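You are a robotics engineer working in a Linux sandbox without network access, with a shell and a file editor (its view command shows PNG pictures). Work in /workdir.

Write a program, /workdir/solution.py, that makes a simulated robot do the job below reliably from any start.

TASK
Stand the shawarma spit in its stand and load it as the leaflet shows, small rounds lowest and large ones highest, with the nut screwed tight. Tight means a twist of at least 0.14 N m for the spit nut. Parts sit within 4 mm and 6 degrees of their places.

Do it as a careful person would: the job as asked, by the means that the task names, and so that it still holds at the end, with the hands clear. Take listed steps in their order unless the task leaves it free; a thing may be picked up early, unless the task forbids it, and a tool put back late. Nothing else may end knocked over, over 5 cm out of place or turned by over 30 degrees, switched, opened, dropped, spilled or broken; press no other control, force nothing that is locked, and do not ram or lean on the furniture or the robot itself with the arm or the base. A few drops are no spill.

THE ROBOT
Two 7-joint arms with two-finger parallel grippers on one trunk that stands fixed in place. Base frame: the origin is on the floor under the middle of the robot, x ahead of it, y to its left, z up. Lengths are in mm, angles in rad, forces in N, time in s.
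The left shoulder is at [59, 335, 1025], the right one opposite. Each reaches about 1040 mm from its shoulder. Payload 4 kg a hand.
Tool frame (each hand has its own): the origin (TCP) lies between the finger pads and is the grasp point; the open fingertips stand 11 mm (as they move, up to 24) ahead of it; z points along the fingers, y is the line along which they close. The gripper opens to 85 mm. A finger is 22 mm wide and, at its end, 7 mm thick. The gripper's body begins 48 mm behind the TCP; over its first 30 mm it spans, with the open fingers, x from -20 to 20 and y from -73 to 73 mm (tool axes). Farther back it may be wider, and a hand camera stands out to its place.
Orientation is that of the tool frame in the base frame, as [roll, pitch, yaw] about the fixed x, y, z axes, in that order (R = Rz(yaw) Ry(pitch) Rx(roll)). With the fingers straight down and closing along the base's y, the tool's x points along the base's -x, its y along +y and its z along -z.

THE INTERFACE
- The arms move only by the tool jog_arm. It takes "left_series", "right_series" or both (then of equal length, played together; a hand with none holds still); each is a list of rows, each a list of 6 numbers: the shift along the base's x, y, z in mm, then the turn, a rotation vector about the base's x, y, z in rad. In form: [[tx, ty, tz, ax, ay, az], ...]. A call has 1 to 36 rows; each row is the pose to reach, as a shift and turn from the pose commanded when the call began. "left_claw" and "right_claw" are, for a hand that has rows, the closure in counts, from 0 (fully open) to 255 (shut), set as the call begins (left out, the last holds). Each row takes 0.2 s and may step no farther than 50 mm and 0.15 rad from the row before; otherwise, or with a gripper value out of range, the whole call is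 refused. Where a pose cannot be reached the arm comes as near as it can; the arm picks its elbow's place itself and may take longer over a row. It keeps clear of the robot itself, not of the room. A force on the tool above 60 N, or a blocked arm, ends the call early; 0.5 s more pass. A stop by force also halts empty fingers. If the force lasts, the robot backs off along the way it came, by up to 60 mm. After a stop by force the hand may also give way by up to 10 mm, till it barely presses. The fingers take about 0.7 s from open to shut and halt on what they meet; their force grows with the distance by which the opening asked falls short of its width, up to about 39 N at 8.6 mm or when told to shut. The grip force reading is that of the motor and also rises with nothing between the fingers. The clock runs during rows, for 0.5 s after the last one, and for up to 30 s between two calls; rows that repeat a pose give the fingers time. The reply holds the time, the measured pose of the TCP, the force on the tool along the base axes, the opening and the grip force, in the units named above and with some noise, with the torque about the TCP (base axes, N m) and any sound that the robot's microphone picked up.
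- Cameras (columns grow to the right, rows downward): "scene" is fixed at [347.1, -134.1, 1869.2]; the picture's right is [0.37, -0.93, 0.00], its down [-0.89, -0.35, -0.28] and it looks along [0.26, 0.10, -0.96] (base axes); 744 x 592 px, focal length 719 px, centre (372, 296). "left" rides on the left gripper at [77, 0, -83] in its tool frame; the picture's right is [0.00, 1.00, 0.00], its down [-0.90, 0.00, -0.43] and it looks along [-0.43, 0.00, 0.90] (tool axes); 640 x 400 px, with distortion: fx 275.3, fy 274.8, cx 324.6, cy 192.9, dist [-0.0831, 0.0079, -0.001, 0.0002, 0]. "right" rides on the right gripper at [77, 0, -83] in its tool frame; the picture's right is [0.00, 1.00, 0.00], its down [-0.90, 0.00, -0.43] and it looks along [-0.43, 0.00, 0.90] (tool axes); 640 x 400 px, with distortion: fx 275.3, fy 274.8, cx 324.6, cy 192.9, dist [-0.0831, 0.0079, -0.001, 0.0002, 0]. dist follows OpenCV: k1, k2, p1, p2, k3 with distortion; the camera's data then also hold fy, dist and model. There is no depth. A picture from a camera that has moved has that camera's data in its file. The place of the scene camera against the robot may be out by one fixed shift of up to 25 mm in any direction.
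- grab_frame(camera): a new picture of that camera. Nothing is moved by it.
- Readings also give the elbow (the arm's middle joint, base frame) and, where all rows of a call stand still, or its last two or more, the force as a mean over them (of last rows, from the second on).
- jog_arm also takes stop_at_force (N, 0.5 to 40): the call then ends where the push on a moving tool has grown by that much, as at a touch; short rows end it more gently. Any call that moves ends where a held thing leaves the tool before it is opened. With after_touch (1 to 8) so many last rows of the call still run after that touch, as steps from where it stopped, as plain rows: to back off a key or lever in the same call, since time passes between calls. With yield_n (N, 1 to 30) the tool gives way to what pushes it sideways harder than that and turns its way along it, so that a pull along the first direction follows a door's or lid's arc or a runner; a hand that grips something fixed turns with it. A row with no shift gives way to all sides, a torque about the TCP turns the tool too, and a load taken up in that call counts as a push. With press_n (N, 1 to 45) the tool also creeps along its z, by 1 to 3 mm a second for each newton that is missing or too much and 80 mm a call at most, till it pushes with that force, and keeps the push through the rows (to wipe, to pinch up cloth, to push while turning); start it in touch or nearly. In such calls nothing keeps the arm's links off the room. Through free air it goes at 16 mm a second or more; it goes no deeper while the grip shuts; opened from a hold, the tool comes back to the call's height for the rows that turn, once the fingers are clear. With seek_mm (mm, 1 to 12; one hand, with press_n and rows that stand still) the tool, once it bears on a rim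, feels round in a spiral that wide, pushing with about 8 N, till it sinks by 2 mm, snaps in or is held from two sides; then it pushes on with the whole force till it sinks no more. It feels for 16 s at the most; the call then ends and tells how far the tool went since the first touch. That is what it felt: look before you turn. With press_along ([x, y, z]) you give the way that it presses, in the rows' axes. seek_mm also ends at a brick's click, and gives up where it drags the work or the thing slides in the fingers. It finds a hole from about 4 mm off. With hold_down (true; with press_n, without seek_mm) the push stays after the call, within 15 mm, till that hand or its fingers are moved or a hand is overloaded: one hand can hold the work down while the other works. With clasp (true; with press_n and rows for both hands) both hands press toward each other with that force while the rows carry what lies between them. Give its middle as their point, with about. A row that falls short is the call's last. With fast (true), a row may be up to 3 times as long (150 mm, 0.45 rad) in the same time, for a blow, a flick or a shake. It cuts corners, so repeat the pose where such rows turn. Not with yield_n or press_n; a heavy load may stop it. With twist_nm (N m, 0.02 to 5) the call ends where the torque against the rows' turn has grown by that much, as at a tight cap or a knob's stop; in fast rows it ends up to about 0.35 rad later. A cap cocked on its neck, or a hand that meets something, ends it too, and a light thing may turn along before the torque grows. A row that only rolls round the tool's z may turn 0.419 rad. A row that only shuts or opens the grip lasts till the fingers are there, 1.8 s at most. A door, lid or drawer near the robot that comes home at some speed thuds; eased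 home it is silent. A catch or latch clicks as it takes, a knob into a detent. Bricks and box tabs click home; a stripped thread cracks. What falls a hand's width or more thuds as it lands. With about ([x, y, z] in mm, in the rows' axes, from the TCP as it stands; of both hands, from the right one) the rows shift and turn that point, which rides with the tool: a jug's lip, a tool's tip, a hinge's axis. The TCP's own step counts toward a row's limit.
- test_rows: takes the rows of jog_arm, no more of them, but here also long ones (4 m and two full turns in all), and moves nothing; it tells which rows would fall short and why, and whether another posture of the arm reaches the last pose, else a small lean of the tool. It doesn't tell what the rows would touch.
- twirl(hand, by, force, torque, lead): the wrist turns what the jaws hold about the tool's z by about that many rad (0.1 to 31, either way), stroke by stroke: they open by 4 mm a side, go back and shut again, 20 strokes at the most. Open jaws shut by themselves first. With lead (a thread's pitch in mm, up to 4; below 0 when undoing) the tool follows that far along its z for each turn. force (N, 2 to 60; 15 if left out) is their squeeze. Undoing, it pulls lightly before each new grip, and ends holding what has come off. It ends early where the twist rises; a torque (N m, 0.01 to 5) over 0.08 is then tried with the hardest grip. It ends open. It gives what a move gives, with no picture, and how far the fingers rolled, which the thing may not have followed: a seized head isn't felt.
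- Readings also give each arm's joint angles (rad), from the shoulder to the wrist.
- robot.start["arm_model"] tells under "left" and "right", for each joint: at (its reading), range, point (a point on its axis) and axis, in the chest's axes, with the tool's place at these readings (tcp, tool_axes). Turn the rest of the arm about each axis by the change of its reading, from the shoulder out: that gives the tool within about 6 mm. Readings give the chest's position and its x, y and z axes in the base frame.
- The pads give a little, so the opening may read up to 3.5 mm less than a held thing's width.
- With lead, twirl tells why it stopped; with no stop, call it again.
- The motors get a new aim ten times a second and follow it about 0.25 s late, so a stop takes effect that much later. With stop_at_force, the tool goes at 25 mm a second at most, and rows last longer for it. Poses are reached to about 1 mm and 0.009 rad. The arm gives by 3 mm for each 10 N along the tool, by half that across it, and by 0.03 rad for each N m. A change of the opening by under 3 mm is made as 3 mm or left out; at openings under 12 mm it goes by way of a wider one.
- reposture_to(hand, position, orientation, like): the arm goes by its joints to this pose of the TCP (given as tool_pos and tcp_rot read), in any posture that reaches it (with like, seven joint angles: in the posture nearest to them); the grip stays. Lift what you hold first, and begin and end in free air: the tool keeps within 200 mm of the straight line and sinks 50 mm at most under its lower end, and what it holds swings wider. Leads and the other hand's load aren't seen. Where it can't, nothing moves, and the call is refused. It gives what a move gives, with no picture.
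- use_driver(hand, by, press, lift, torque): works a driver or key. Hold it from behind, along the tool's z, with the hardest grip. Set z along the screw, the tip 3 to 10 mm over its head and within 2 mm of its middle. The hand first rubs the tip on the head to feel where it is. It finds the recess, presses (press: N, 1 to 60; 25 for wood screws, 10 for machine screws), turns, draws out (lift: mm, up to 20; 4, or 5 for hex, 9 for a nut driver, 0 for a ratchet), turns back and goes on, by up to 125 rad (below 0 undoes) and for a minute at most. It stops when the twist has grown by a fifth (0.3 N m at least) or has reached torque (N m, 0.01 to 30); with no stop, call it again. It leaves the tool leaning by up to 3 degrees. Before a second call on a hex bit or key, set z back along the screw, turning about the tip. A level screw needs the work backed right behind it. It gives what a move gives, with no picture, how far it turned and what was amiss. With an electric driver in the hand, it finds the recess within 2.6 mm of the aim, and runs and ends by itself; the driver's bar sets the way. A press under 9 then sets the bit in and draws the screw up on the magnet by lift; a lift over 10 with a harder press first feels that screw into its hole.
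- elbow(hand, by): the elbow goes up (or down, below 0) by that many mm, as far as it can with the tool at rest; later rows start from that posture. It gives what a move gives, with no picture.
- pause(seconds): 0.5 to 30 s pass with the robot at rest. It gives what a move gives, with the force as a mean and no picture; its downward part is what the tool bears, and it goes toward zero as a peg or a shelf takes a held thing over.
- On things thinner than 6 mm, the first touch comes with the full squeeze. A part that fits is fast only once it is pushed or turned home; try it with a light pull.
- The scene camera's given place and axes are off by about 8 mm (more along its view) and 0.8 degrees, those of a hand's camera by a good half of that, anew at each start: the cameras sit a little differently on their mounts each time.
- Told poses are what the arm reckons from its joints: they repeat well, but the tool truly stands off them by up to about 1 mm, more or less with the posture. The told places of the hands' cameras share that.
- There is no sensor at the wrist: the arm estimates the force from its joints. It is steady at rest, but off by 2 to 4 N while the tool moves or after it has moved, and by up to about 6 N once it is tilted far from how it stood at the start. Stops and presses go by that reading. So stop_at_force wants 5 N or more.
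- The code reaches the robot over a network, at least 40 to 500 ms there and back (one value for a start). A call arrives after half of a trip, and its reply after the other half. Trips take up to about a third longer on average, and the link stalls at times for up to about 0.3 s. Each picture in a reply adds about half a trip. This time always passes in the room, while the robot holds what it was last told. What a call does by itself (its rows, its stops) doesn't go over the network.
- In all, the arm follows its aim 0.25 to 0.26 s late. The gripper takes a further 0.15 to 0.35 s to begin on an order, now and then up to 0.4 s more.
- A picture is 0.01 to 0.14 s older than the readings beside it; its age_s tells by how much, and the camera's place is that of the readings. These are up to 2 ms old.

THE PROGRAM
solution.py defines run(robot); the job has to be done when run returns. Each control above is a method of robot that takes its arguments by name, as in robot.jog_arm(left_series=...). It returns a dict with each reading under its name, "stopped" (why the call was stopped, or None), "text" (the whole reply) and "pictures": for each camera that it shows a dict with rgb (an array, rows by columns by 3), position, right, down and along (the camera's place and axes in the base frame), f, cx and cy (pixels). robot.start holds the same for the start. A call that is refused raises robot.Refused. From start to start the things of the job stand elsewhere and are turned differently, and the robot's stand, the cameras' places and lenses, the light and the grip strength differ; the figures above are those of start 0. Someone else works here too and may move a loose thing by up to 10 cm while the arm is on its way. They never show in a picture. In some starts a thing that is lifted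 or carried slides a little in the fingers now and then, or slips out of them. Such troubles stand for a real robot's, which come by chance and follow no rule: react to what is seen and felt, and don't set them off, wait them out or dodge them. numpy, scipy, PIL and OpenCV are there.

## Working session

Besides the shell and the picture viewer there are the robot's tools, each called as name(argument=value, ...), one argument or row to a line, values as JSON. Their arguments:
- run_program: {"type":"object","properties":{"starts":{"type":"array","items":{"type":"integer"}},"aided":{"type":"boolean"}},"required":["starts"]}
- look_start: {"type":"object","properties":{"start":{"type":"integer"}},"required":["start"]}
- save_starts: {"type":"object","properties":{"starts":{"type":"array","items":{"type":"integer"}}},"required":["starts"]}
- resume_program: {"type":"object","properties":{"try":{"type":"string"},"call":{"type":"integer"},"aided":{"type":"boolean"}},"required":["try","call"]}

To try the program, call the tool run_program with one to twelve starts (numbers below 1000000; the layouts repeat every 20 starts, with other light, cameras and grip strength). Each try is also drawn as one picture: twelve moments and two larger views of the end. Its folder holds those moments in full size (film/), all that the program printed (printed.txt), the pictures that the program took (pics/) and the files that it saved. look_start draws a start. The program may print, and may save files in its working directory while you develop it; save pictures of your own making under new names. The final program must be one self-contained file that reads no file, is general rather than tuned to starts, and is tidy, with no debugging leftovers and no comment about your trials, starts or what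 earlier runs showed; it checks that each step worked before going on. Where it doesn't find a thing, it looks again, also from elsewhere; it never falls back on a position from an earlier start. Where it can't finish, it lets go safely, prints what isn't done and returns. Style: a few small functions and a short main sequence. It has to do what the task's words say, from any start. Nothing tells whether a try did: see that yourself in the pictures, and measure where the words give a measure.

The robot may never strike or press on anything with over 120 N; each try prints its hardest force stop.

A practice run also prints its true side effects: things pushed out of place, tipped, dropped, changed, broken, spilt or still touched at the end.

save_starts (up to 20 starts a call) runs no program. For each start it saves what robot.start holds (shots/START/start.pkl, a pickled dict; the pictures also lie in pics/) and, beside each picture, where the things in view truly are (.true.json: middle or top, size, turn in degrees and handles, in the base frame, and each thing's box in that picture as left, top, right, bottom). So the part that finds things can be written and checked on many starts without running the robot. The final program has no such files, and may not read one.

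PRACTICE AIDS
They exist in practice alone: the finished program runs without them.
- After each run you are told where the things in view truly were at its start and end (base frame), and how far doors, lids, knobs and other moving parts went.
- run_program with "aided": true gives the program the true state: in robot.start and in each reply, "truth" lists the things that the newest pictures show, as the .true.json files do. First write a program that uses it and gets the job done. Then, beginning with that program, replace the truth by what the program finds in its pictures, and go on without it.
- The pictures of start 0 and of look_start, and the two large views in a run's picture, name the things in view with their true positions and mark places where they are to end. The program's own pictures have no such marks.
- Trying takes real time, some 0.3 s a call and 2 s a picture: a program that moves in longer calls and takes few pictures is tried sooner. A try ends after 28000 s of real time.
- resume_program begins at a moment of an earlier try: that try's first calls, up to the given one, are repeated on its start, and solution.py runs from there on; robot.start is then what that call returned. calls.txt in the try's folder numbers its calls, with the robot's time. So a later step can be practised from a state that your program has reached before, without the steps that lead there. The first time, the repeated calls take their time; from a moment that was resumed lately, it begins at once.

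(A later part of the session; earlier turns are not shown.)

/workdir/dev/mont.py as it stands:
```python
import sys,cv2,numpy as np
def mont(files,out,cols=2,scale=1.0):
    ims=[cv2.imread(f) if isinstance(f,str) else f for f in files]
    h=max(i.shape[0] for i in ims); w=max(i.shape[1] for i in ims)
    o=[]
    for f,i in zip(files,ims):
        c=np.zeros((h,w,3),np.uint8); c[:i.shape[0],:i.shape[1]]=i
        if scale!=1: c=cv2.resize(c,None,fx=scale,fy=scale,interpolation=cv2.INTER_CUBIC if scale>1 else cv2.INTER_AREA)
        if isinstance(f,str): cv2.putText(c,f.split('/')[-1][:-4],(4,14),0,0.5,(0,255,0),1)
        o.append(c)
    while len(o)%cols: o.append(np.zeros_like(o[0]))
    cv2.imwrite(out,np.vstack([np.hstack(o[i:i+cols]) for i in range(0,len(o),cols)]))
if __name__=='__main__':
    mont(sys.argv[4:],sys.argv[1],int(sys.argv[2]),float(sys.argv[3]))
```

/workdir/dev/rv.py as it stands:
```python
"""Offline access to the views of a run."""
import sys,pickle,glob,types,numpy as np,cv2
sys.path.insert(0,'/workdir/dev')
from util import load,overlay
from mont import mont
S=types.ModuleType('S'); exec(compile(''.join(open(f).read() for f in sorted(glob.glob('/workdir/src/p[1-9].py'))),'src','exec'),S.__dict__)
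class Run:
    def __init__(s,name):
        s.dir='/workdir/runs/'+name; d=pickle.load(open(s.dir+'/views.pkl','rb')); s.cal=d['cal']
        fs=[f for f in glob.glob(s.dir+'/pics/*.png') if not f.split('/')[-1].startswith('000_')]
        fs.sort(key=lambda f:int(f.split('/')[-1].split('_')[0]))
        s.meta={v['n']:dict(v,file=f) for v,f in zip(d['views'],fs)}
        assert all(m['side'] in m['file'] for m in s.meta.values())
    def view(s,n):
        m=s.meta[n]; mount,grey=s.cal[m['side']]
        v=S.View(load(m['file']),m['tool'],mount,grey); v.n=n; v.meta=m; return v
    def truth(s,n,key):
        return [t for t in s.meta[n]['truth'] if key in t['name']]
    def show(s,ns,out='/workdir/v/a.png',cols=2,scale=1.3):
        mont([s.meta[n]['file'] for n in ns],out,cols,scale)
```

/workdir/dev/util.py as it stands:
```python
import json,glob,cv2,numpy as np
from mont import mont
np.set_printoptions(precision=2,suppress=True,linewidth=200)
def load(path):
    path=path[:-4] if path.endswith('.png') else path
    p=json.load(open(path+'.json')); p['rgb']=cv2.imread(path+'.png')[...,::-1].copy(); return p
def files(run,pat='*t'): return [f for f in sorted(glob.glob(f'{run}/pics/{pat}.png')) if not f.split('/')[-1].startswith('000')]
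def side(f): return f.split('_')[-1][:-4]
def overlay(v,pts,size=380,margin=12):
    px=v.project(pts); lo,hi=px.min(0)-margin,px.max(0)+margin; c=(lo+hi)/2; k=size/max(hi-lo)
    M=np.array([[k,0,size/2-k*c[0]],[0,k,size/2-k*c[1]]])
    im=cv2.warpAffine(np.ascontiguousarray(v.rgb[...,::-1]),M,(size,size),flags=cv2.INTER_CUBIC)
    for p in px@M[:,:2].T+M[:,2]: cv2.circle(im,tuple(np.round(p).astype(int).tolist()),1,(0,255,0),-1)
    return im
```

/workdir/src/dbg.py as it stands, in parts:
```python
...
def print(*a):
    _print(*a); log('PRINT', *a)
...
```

```bash
cd /workdir/dev; grep -B4 -m1 "^Traceback" ../runs/015_start{2,3,6,8}/log.txt | cut -c1-200; grep -B8 "^ 329" ../runs/015_start3/log.txt | cut -c1-250; python3 -c "
from rv import *
r=Run('015_start3'); ns=[n for n in r.meta if 334<n<350]; print(ns, r.truth(ns[0],'large')); 
a=[r.meta[n]['file'] for n in (ns[0],ns[3],ns[5],ns[6])]
r=Run('015_start1'); mont(a+[r.meta[n]['file'] for n in (401,402)],'/workdir/v/a.png',2,1.3)"; grep "find_held\|find_tip\|thread:729" ../runs/015_start9/log.txt | sed -n 7,40p | cut -c1-190
```

```text
../runs/015_start2/log.txt- 410  853.4 jog survey:544             l [ 679.5  209.8 1090.5] F [-0.  2.  0.] w 84.7 0.0 q [ 0.5  0.5  0.7  1.2 -0.5  1.1 -0.5] 
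../runs/015_start2/log.txt- 412  857.4 jog survey:544             l [ 640.   419.6 1090.6] F [-1. -0. -2.] w 84.7 0.1 q [-0.3  0.6  0.3  1.2 -0.9  1.4  1.7] 
../runs/015_start2/log.txt- 414  861.9 jog survey:544             l [ 559.3  180.5 1109. ] F [ 2. -1.  0.] w 84.7 0.2 q [ 1.4  0.4  1.2  1.6  0.1  1.  -0.8] 
../runs/015_start2/log.txt- 416  864.5 jog survey:546             l [ 560.1  269.7 1110.2] F [-1.  1. -1.] w 84.7 0.1 q [ 0.8  0.1  0.8  1.7 -0.2  0.9  0.3] 
../runs/015_start2/log.txt:Traceback (most recent call last):
--
../runs/015_start3/log.txt- 475  951.2 jog survey:544             r [ 679.4 -209.8 1090.3] F [ 0.  1. -0.] w 85.0 0.0 q [ 0.5  0.5  0.7  1.2 -0.5  1.1 -0.5] 
../runs/015_start3/log.txt- 477  954.6 jog survey:544             r [ 639.6 -420.7 1090. ] F [ 0. -0. -2.] w 85.0 0.2 q [-0.3  0.6  0.3  1.2 -0.9  1.4  1.7] 
../runs/015_start3/log.txt- 479  958.5 jog survey:544             r [ 560.4 -179.5 1109.9] F [ 1.  0. -0.] w 85.0 0.2 q [ 1.4  0.3  1.1  1.6  0.1  1.  -0.9] 
../runs/015_start3/log.txt- 481  960.7 jog survey:546             r [ 559.8 -269.7 1109.7] F [-0.  1. -0.] w 85.0 0.0 q [ 0.8  0.1  0.8  1.7 -0.2  0.8  0.2] 
../runs/015_start3/log.txt:Traceback (most recent call last):
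--
../runs/015_start6/log.txt- 424  837.2 jog survey:544             l [ 559.4  180.5 1110.5] F [ 0.  1. -2.] w 85.3 0.1 q [ 1.4  0.3  1.1  1.6  0.2  1.  -0.9] 
../runs/015_start6/log.txt- 426  839.6 jog survey:546             l [ 559.9  268.6 1109.8] F [-0.  1. -2.] w 85.3 0.1 q [ 0.7  0.1  0.7  1.7 -0.2  0.9  0.2] 
../runs/015_start6/log.txt- 427  844.4 rep reposture:524          l [ 580.2  269.9 1079.7] F [ 1.  2. -2.] w 85.3 0.0 q [ 0.1  0.1  0.1  2.3  0.7 -0.5 -0.5] 
../runs/015_start6/log.txt- 428  846.6 jog survey:540             r [ 420.3 -329.3 1150.9] F [3. 2. 2.] w 85.3 0.0 q [-0.  -0.5  0.3  2.4  2.  -0.5 -1.6] 
../runs/015_start6/log.txt:Traceback (most recent call last):
--
../runs/015_start8/log.txt-PRINT the spit nut is not to be seen
../runs/015_start8/log.txt- 532  948.0 jog load:816               l [ 580.2  269.8 1080.2] F [-3.  3. -2.] w 85.1 0.0 q [ 0.1  0.1  0.2  2.3  0.7 -0.5 -0.5] 
../runs/015_start8/log.txt- 533  948.7 jog load:816               r [ 579.6 -269.9 1079.8] F [ 2.  3. -0.] w 85.1 0.0 q [ 0.1  0.1  0.1  2.3  0.7 -0.5 -0.5] 
../runs/015_start8/log.txt- 534  950.6 jog survey:540             l [ 419.3  330.  1149.5] F [-2.  0. -3.] w 85.1 0.0 q [-0.2 -0.5  0.3  2.4  1.9 -0.6 -1.5] 
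../runs/015_start8/log.txt:Traceback (most recent call last):
 321  640.5 jog load:810               l [583.1 148.7 931.1] F [-1. -0.  5.] w 30.0 0.0 q [-0.1  1.1 -0.3  2.4  0.5 -1.8 -1.1] 
 322  644.7 jog home:531               l [ 580.2  270.2 1079.6] F [-2. -0.  2.] w 30.0 0.0 q [-0.2  0.1 -0.1  2.3  0.6 -0.5 -0.4] 
 323  646.9 jog take:677               l [665.4 339.  865.4] F [-2. -1.  3.] w 30.0 0.1 q [ 0.   0.8  0.1  2.2  0.1 -0.9 -0.1] 
     see find_again:431     large round [762.4 344.2 809.6] [-0.04  1.    0.07] score 0.63 [324, 325] 0.1s true [761.0, 337.0, 809.0] tilt 84 err [1.4 7.2 0.6]
 326  650.3 jog take:683               l [709.5 340.5 840.6] F [-3.  0.  2.] w 30.0 0.1 q [ 0.1  0.8  0.1  2.1 -0.1 -0.8 -0. ] 
 327  652.3 jog take:684               l [709.4 332.5 841. ] F [ 0. -7.  2.] w 14.4 20.1 q [ 0.1  0.8  0.1  2.1 -0.1 -0.8 -0. ] 
 328  654.5 jog carry:693              l [708.9 340.4 890.6] F [-0.  0. -1.] w 13.3 20.7 q [ 0.1  0.7  0.2  2.1 -0.1 -0.7 -0. ] 
PRINT the left hand did not get where it was to go
 329  655.8 jog load:816               l [709.  340.4 890.8] F [-0. -0.  2.] w 24.2 0.0 q [ 0.1  0.7  0.2  2.1 -0.1 -0.7 -0. ] 
[336, 338, 340, 342, 344, 346, 348] [{'name': 'large chicken round', 'centre': [770.0, 384.0, 765.0], 'size': [126.0, 126.0, 14.0], 'yaw': 93.0, 'tilt': 163, 'foot_top_z': [738.0, 791.0]}, {'name': 'large chicken round', 'centre': [689.0, 0.0, 905.0], 'size': [126.0, 126.0, 14.0], 'yaw': -86.0, 'tilt': 0, 'foot_top_z': [898.0, 912.0]}, {'name': 'large chicken round', 'centre': [688.0, 0.0, 891.0], 'size': [126.0, 126.0, 14.0], 'yaw': -34.0, 'tilt': 0, 'foot_top_z': [884.0, 898.0]}]
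     see find_tip:438       Spike [690.   -0.8 777.6] [-0.01  0.    1.  ] score 0.50 [86, 87] 0.0s true [690.0, 0.0, 877.0] tilt 0 err [-0.9 -0.3  0.6] tip [ 687.91    0.36 1008.58]
  90  193.4 jog thread:729             r [647.8 -20.8 981.6] F [-2.  3.  1.] w 13.4 10.5 q [ 1.   1.   0.7  2.2 -0.1 -1.4  1. ] 
     see find_held:713      small round [ 638.5   22.  1027.4] [ 0. -0.  1.] score 0.54 [108, 109] 0.1s true [639.0, 23.0, 1029.0] tilt 1 err [-0.5 -1.  -1.6]
     see find_tip:438       Spike [690.   -0.8 777.6] [-0.03  0.04  1.  ] score 0.53 [108, 109] 0.1s true [690.0, 0.0, 877.0] tilt 0 err [-3.3  3.4  0.5] tip [ 682.5     8.76 1008.27]
 114  239.7 jog thread:729             l [ 645.8   32.5 1012.6] F [-0.  1.  5.] w 13.4 9.1 q [ 0.1  0.9 -0.5  2.2  0.1 -1.4 -1.2] STOP stopped in row 7 (left hand): the force on the tool cha
     see find_held:713      small round [ 638.6   23.7 1026.3] [ 0.01 -0.01  1.  ] score 0.57 [116, 117] 0.1s true [639.0, 25.0, 1027.0] tilt 0 err [-0.4 -1.3 -0.7]
     see find_tip:438       Spike [690.   -0.8 777.6] [-0.02  0.02  1.  ] score 0.52 [116, 117] 0.1s true [690.0, 0.0, 877.0] tilt 0 err [-2.1  1.7  0.5] tip [ 685.22    4.87 1008.47]
 120  246.3 jog thread:729             l [ 648.4   28.7 1012.3] F [-2.  3.  5.] w 13.4 9.4 q [ 0.1  0.9 -0.5  2.2  0.1 -1.4 -1.2] STOP stopped in row 8 (left hand): the force on the tool cha
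     see find_held:713      small round [ 638.6   22.5 1026.2] [ 0.01 -0.01  1.  ] score 0.57 [122, 123] 0.1s true [639.0, 23.0, 1027.0] tilt 0 err [-0.4 -0.5 -0.8]
     see find_tip:438       Spike [690.   -0.8 777.6] [-0.03  0.04  1.  ] score 0.54 [122, 123] 0.0s true [690.0, 0.0, 877.0] tilt 0 err [-3.3  3.3  0.5] tip [ 682.5     8.69 1008.28]
 128  254.8 jog thread:729             l [ 647.5   32.  1012.7] F [-3.  1.  4.] w 13.4 9.0 q [ 0.1  0.9 -0.5  2.2  0.1 -1.4 -1.2] STOP stopped in row 8 (left hand): the force on the tool cha
     see find_held:713      small round [ 638.2   22.6 1024.9] [ 0.01 -0.01  1.  ] score 0.57 [130, 131] 0.1s true [639.0, 24.0, 1026.0] tilt 0 err [-0.8 -1.4 -1.1]
     see find_tip:438       Spike [690.   -0.8 777.6] [ 0. -0.  1.] score 0.52 [130, 131] 0.0s true [690.0, 0.0, 877.0] tilt 0 err [ 0.4 -0.9  0.6] tip [ 690.94   -1.07 1008.59]
 134  262.5 jog thread:729             l [652.7  23.3 981.6] F [-2.  2.  4.] w 13.4 8.9 q [ 0.1  1.  -0.5  2.1  0.1 -1.4 -1.1] 
     see find_held:713      fat round [ 642.9  -36.6 1027.8] [-0. -0.  1.] score 0.56 [151, 152] 0.1s true [642.0, -35.0, 1028.0] tilt 1 err [ 0.9 -1.6 -0.2]
     see find_tip:438       Spike [690.   -0.8 777.6] [-0.01  0.    1.  ] score 0.63 [151, 152] 0.0s true [690.0, 0.0, 877.0] tilt 0 err [-1.2 -0.3  0.6] tip [ 687.18    0.28 1008.57]
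 157  307.3 jog thread:729             r [637.5 -15.2 981.9] F [-1.  2.  0.] w 13.4 7.6 q [ 0.9  0.9  0.5  2.2 -0.1 -1.5  1.2] 
     see find_held:713      medium round [ 630.8   26.2 1028. ] [-0. -0.  1.] score 0.52 [174, 175] 0.1s true [631.0, 28.0, 1028.0] tilt 1 err [-0.2 -1.8 -0. ]
     see find_tip:438       Spike [690.   -0.8 777.6] [-0.03  0.04  1.  ] score 0.60 [174, 175] 0.1s true [690.0, 0.0, 877.0] tilt 0 err [-2.7  2.8  0.5] tip [ 683.75    7.52 1008.36]
 179  352.4 jog thread:729             l [ 636.7   38.  1012.8] F [-2.  1.  5.] w 13.4 10.3 q [-0.1  1.  -0.8  2.2  0.1 -1.4 -0.9] STOP stopped in row 7 (left hand): the force on the tool ch
     see find_held:713      medium round [ 631.3   26.8 1026.2] [ 0.01 -0.01  1.  ] score 0.55 [181, 182] 0.1s true [632.0, 28.0, 1027.0] tilt 1 err [-0.7 -1.2 -0.8]
     see find_tip:438       Spike [690.   -0.8 777.6] [-0.03  0.04  1.  ] score 0.59 [181, 182] 0.0s true [690.0, 0.0, 877.0] tilt 0 err [-2.6  2.8  0.5] tip [ 684.1     7.38 1008.37]
 186  360.2 jog thread:729             l [ 637.7   37.4 1012.9] F [-3.  2.  5.] w 13.4 9.2 q [-0.1  1.  -0.8  2.2  0.1 -1.4 -0.9] STOP stopped in row 7 (left hand): the force on the tool cha
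     see find_held:713      medium round [ 630.8   27.1 1025.2] [ 0.01 -0.01  1.  ] score 0.54 [188, 189] 0.1s true [631.0, 28.0, 1026.0] tilt 1 err [-0.2 -0.9 -0.8]
     see find_tip:438       Spike [690.   -0.8 777.6] [-0.03  0.04  1.  ] score 0.58 [188, 189] 0.1s true [690.0, 0.0, 877.0] tilt 0 err [-3.   3.   0.5] tip [ 683.16    7.94 1008.33]
 192  366.7 jog thread:729             l [ 638.1   36.9 1012.5] F [-3.  2.  6.] w 13.4 9.9 q [-0.1  1.  -0.8  2.2  0.1 -1.4 -0.9] STOP stopped in row 7 (left hand): the force on the tool cha
     see find_held:713      medium round [ 630.8   27.4 1026.8] [ 0.01 -0.01  1.  ] score 0.55 [194, 195] 0.1s true [631.0, 28.0, 1027.0] tilt 1 err [-0.2 -0.6 -0.2]
     see find_tip:438       Spike [690.   -0.8 777.6] [-0.01  0.02  1.  ] score 0.59 [194, 195] 0.0s true [690.0, 0.0, 877.0] tilt 0 err [-1.5  1.3  0.6] tip [ 686.51    3.96 1008.52]
 198  374.3 jog thread:729             l [637.8  33.1 981.5] F [-1.  1.  4.] w 13.4 9.2 q [-0.1  1.1 -0.8  2.2  0.1 -1.5 -0.9] 
     see find_held:713      medium round [ 630.9  -33.8 1027.2] [-0.  0.  1.] score 0.50 [215, 216] 0.1s true [633.0, -33.0, 1027.0] tilt 1 err [-2.1 -0.8  0.2]
     see find_tip:438       Spike [690.   -0.8 777.6] [-0.04 -0.    1.  ] score 0.62 [215, 216] 0.0s true [690.0, 0.0, 877.0] tilt 0 err [-3.9 -1.1  0.5] tip [ 681.13   -1.51 1008.42]
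 219  414.7 jog thread:729             r [ 634.5  -23.6 1011.9] F [-1.  3. -0.] w 13.4 9.9 q [ 1.1  1.   0.9  2.2 -0.  -1.4  0.8] STOP stopped in row 7 (right hand): the force on the tool ch
     see find_held:713      medium round [ 632.3  -35.  1027.5] [ 0.01 -0.01  1.  ] score 0.51 [221, 222] 0.1s true [632.0, -34.0, 1028.0] tilt 1 err [ 0.3 -1.  -0.5]
     see find_tip:438       Spike [690.   -0.8 777.6] [-0.04 -0.    1.  ] score 0.58 [221, 222] 0.0s true [690.0, 0.0, 877.0] tilt 0 err [-4.  -1.2  0.5] tip [ 680.76   -1.83 1008.4 ]
```

View /workdir/v/a.png

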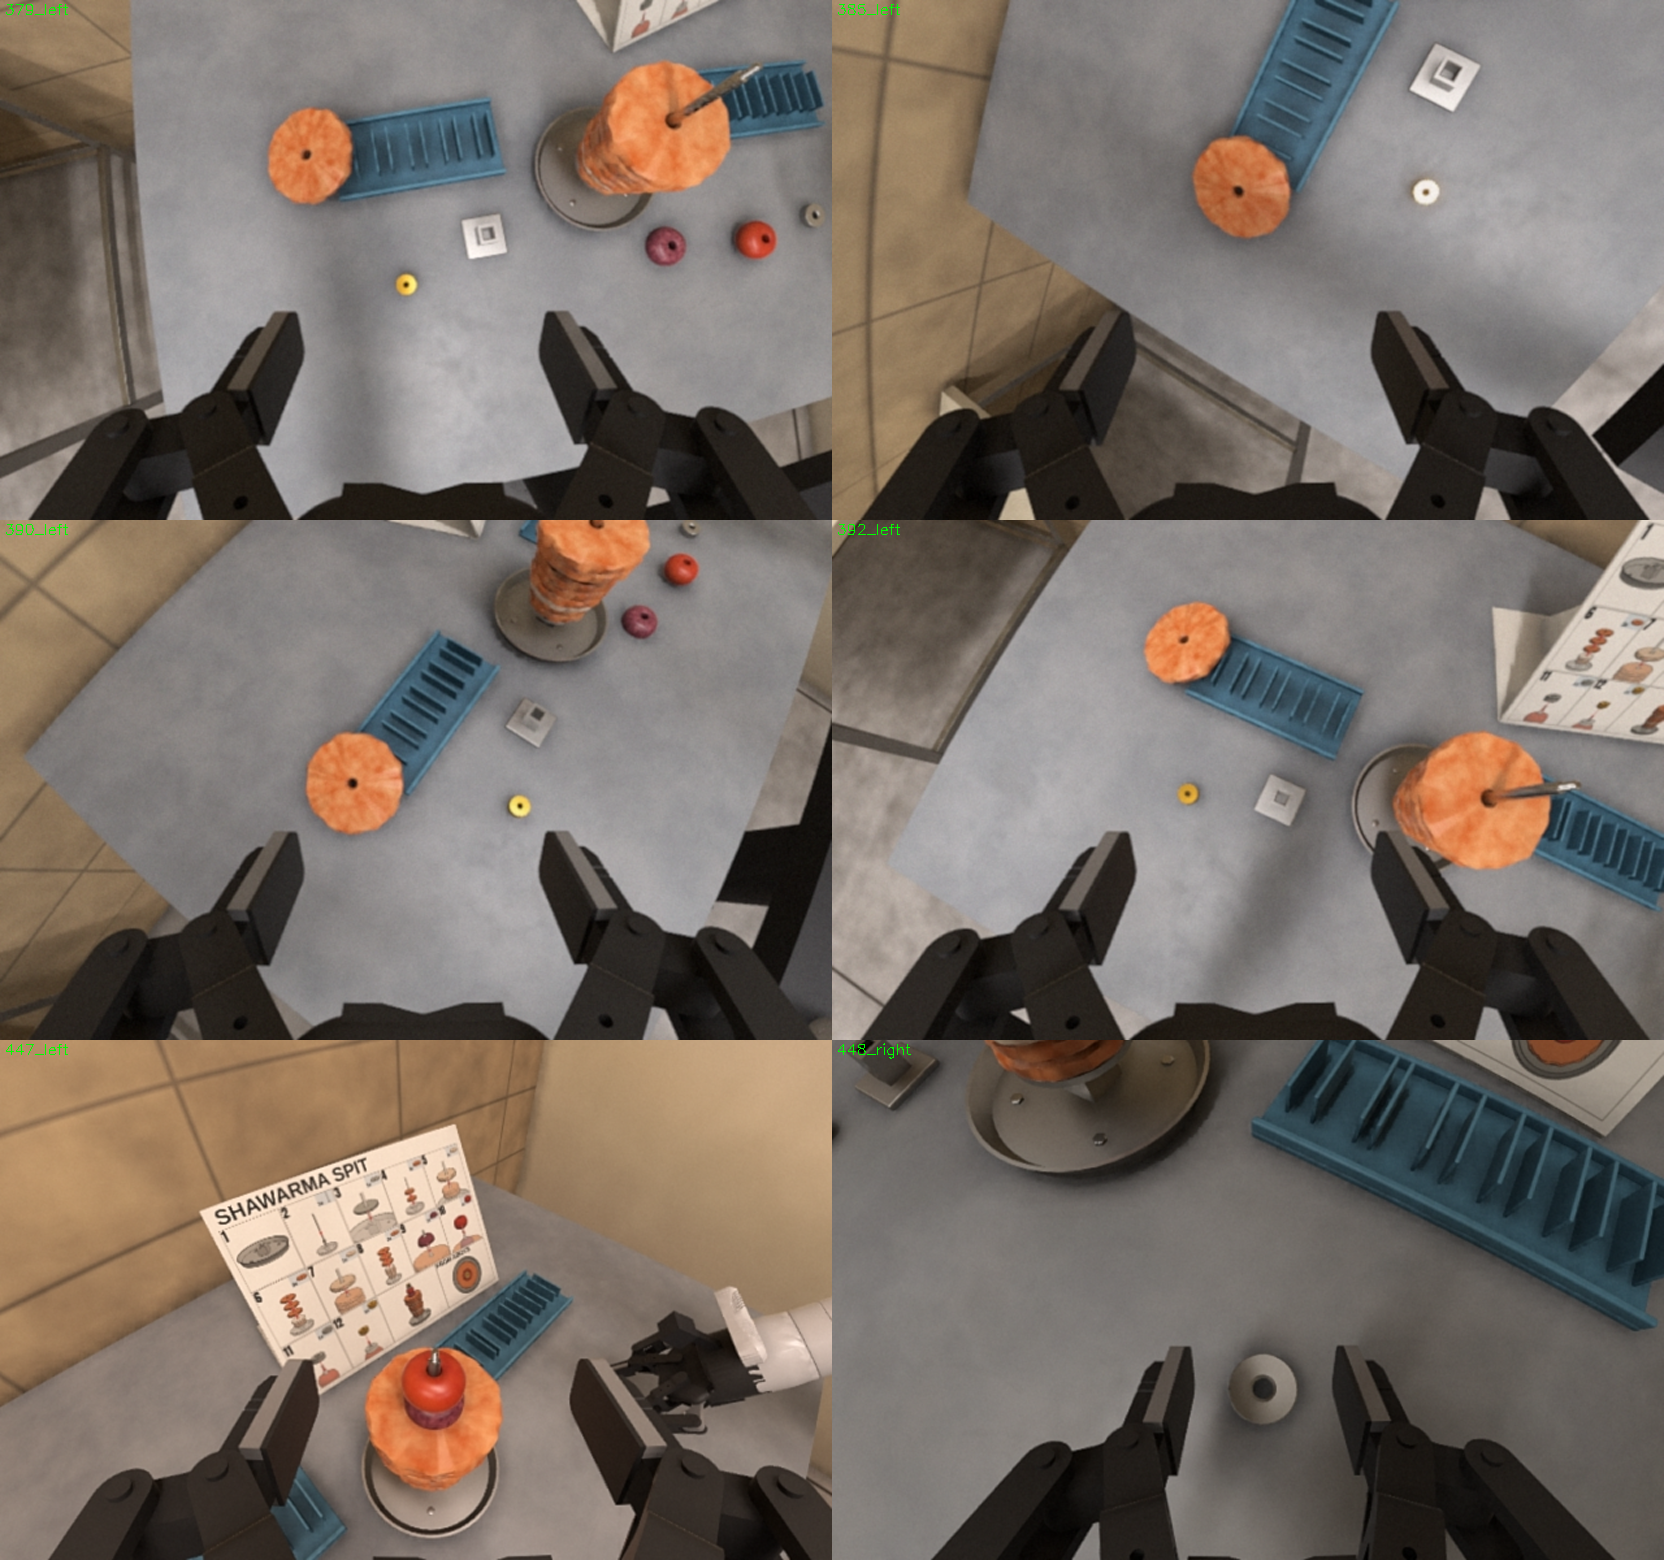

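```bash
cd /workdir/dev; grep -h "see stand_spit:648" ../runs/015_start*/log.txt | cut -c1-170; cat > t21.py <<'E'
from rv import *
for s in (0,1,2,3,6,7,8,9):
    r=Run(f'015_start{s}'); seen={}
    print('start',s)
    for n,m in r.meta.items():
        for t in m['truth']:
            c=t['centre']
            if ('round' in t['name'] or 'plate' in t['name']) and c[0]>720 and c[2]<815:
                slot=min((148,194,240,286,332,-148,-194,-240,-286,-332,-378),key=lambda y:abs(y-c[1]))
                st=(c[0],c[1],t['tilt'])
                if slot in seen and max(abs(a-b) for a,b in zip(st,seen[slot]))>1.5: print('  ',n,m['where'],m['side'],slot,seen[slot],'->',st, 'last take at',last)
                if slot not in seen or max(abs(a-b) for a,b in zip(st,seen[slot]))>1.5: seen[slot]=st
        if m['where'].startswith('take') and m['tool'][2]<1000: last=(n,m['tool'].round())
E
python3 t21.py
```

```text
     see stand_spit:648     Rod [689.8   0.8 775.5] [ 0. -0.  1.] score 0.69 [53, 54] 0.0s true [690.0, 0.0, 877.0] tilt 0 err [ 0.2  0.3 -1.5]
     see stand_spit:648     Rod [689.3  -0.5 778. ] [-0.  0.  1.] score 0.63 [53, 54] 0.0s true [690.0, 0.0, 877.0] tilt 0 err [-0.9 -0.3  1. ]
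     see stand_spit:648     Rod [688.7   0.5 777.5] [ 0. -0.  1.] score 0.68 [53, 54] 0.0s true [690.0, 0.0, 877.0] tilt 0 err [-0.9  0.1  0.5]
     see stand_spit:648     Rod [688.2  -1.1 778.1] [ 0.01 -0.    1.  ] score 0.60 [54, 55] 0.0s true [690.0, 0.0, 877.0] tilt 0 err [-1.2 -1.2  1.1]
     see stand_spit:648     Rod [690.4   0.1 777.1] [ 0. -0.  1.] score 0.72 [54, 55] 0.0s true [690.0, 0.0, 877.0] tilt 0 err [ 0.6 -0.   0.1]
     see stand_spit:648     Rod [689.3   0.7 777.1] [ 0.01 -0.01  1.  ] score 0.65 [53, 54] 0.0s true [690.0, 0.0, 877.0] tilt 0 err [ 0.1 -0.   0.1]
     see stand_spit:648     Rod [688.7   0.  775.6] [ 0. -0.  1.] score 0.66 [54, 55] 0.0s true [690.0, 0.0, 877.0] tilt 0 err [-0.9 -0.  -1.4]
     see stand_spit:648     Rod [690.5  -0.5 777.6] [0.01 0.01 1.  ] score 0.66 [53, 54] 0.0s true [690.0, 0.0, 877.0] tilt 0 err [1.  0.  0.6]
start 0
   66 thread:720 left -240 (760.0, -240.0, 90) -> (761.0, -245.0, 96) last take at (61, array([ 681., -194.,  832.]))
   86 thread:720 left -240 (761.0, -245.0, 96) -> (769.0, -245.0, 96) last take at (81, array([ 679., -286.,  833.]))
   109 thread:720 left 332 (760.0, 332.0, 90) -> (764.0, 336.0, 86) last take at (103, array([679., 288., 833.]))
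   231 thread:720 left 148 (760.0, 148.0, 90) -> (762.0, 148.0, 90) last take at (225, array([675., 196., 840.]))
start 1
start 2
   112 thread:720 left 332 (760.0, 332.0, 90) -> (762.0, 332.0, 90) last take at (106, array([679., 286., 835.]))
   215 thread:720 left 148 (760.0, 148.0, 90) -> (762.0, 148.0, 90) last take at (209, array([675., 195., 842.]))
start 3
   67 thread:720 left -240 (760.0, -240.0, 90) -> (761.0, -244.0, 94) last take at (62, array([ 682., -197.,  834.]))
   87 thread:720 left -240 (761.0, -244.0, 94) -> (770.0, -240.0, 90) last take at (82, array([ 678., -285.,  835.]))
   116 survey:545 left 286 (760.0, 286.0, 90) -> (744.0, 285.0, 90) last take at (103, array([680., 285., 836.]))
   116 survey:545 left 332 (760.0, 332.0, 90) -> (761.0, 337.0, 84) last take at (103, array([680., 285., 836.]))
   264 thread:720 left 148 (760.0, 148.0, 90) -> (762.0, 148.0, 90) last take at (258, array([673., 193., 843.]))
   336 survey:545 left 332 (761.0, 337.0, 84) -> (770.0, 384.0, 163) last take at (324, array([665., 339., 865.]))
start 6
start 7
   66 thread:720 left -240 (760.0, -240.0, 90) -> (761.0, -244.0, 94) last take at (61, array([ 682., -194.,  832.]))
   88 thread:720 left -240 (761.0, -244.0, 94) -> (769.0, -239.0, 90) last take at (83, array([ 679., -286.,  834.]))
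   110 thread:720 left 332 (760.0, 332.0, 90) -> (763.0, 331.0, 90) last take at (104, array([681., 286., 835.]))
   216 thread:720 left 148 (760.0, 148.0, 90) -> (762.0, 148.0, 90) last take at (210, array([676., 194., 842.]))
start 8
   67 thread:720 left -240 (760.0, -240.0, 90) -> (761.0, -244.0, 95) last take at (62, array([ 681., -196.,  830.]))
   89 thread:720 left -240 (761.0, -244.0, 95) -> (766.0, -245.0, 96) last take at (84, array([ 679., -286.,  834.]))
   227 thread:720 left 148 (760.0, 148.0, 90) -> (762.0, 148.0, 90) last take at (221, array([674., 193., 840.]))
start 9
   86 thread:720 left -240 (760.0, -240.0, 90) -> (762.0, -241.0, 90) last take at (81, array([ 680., -286.,  834.]))
```

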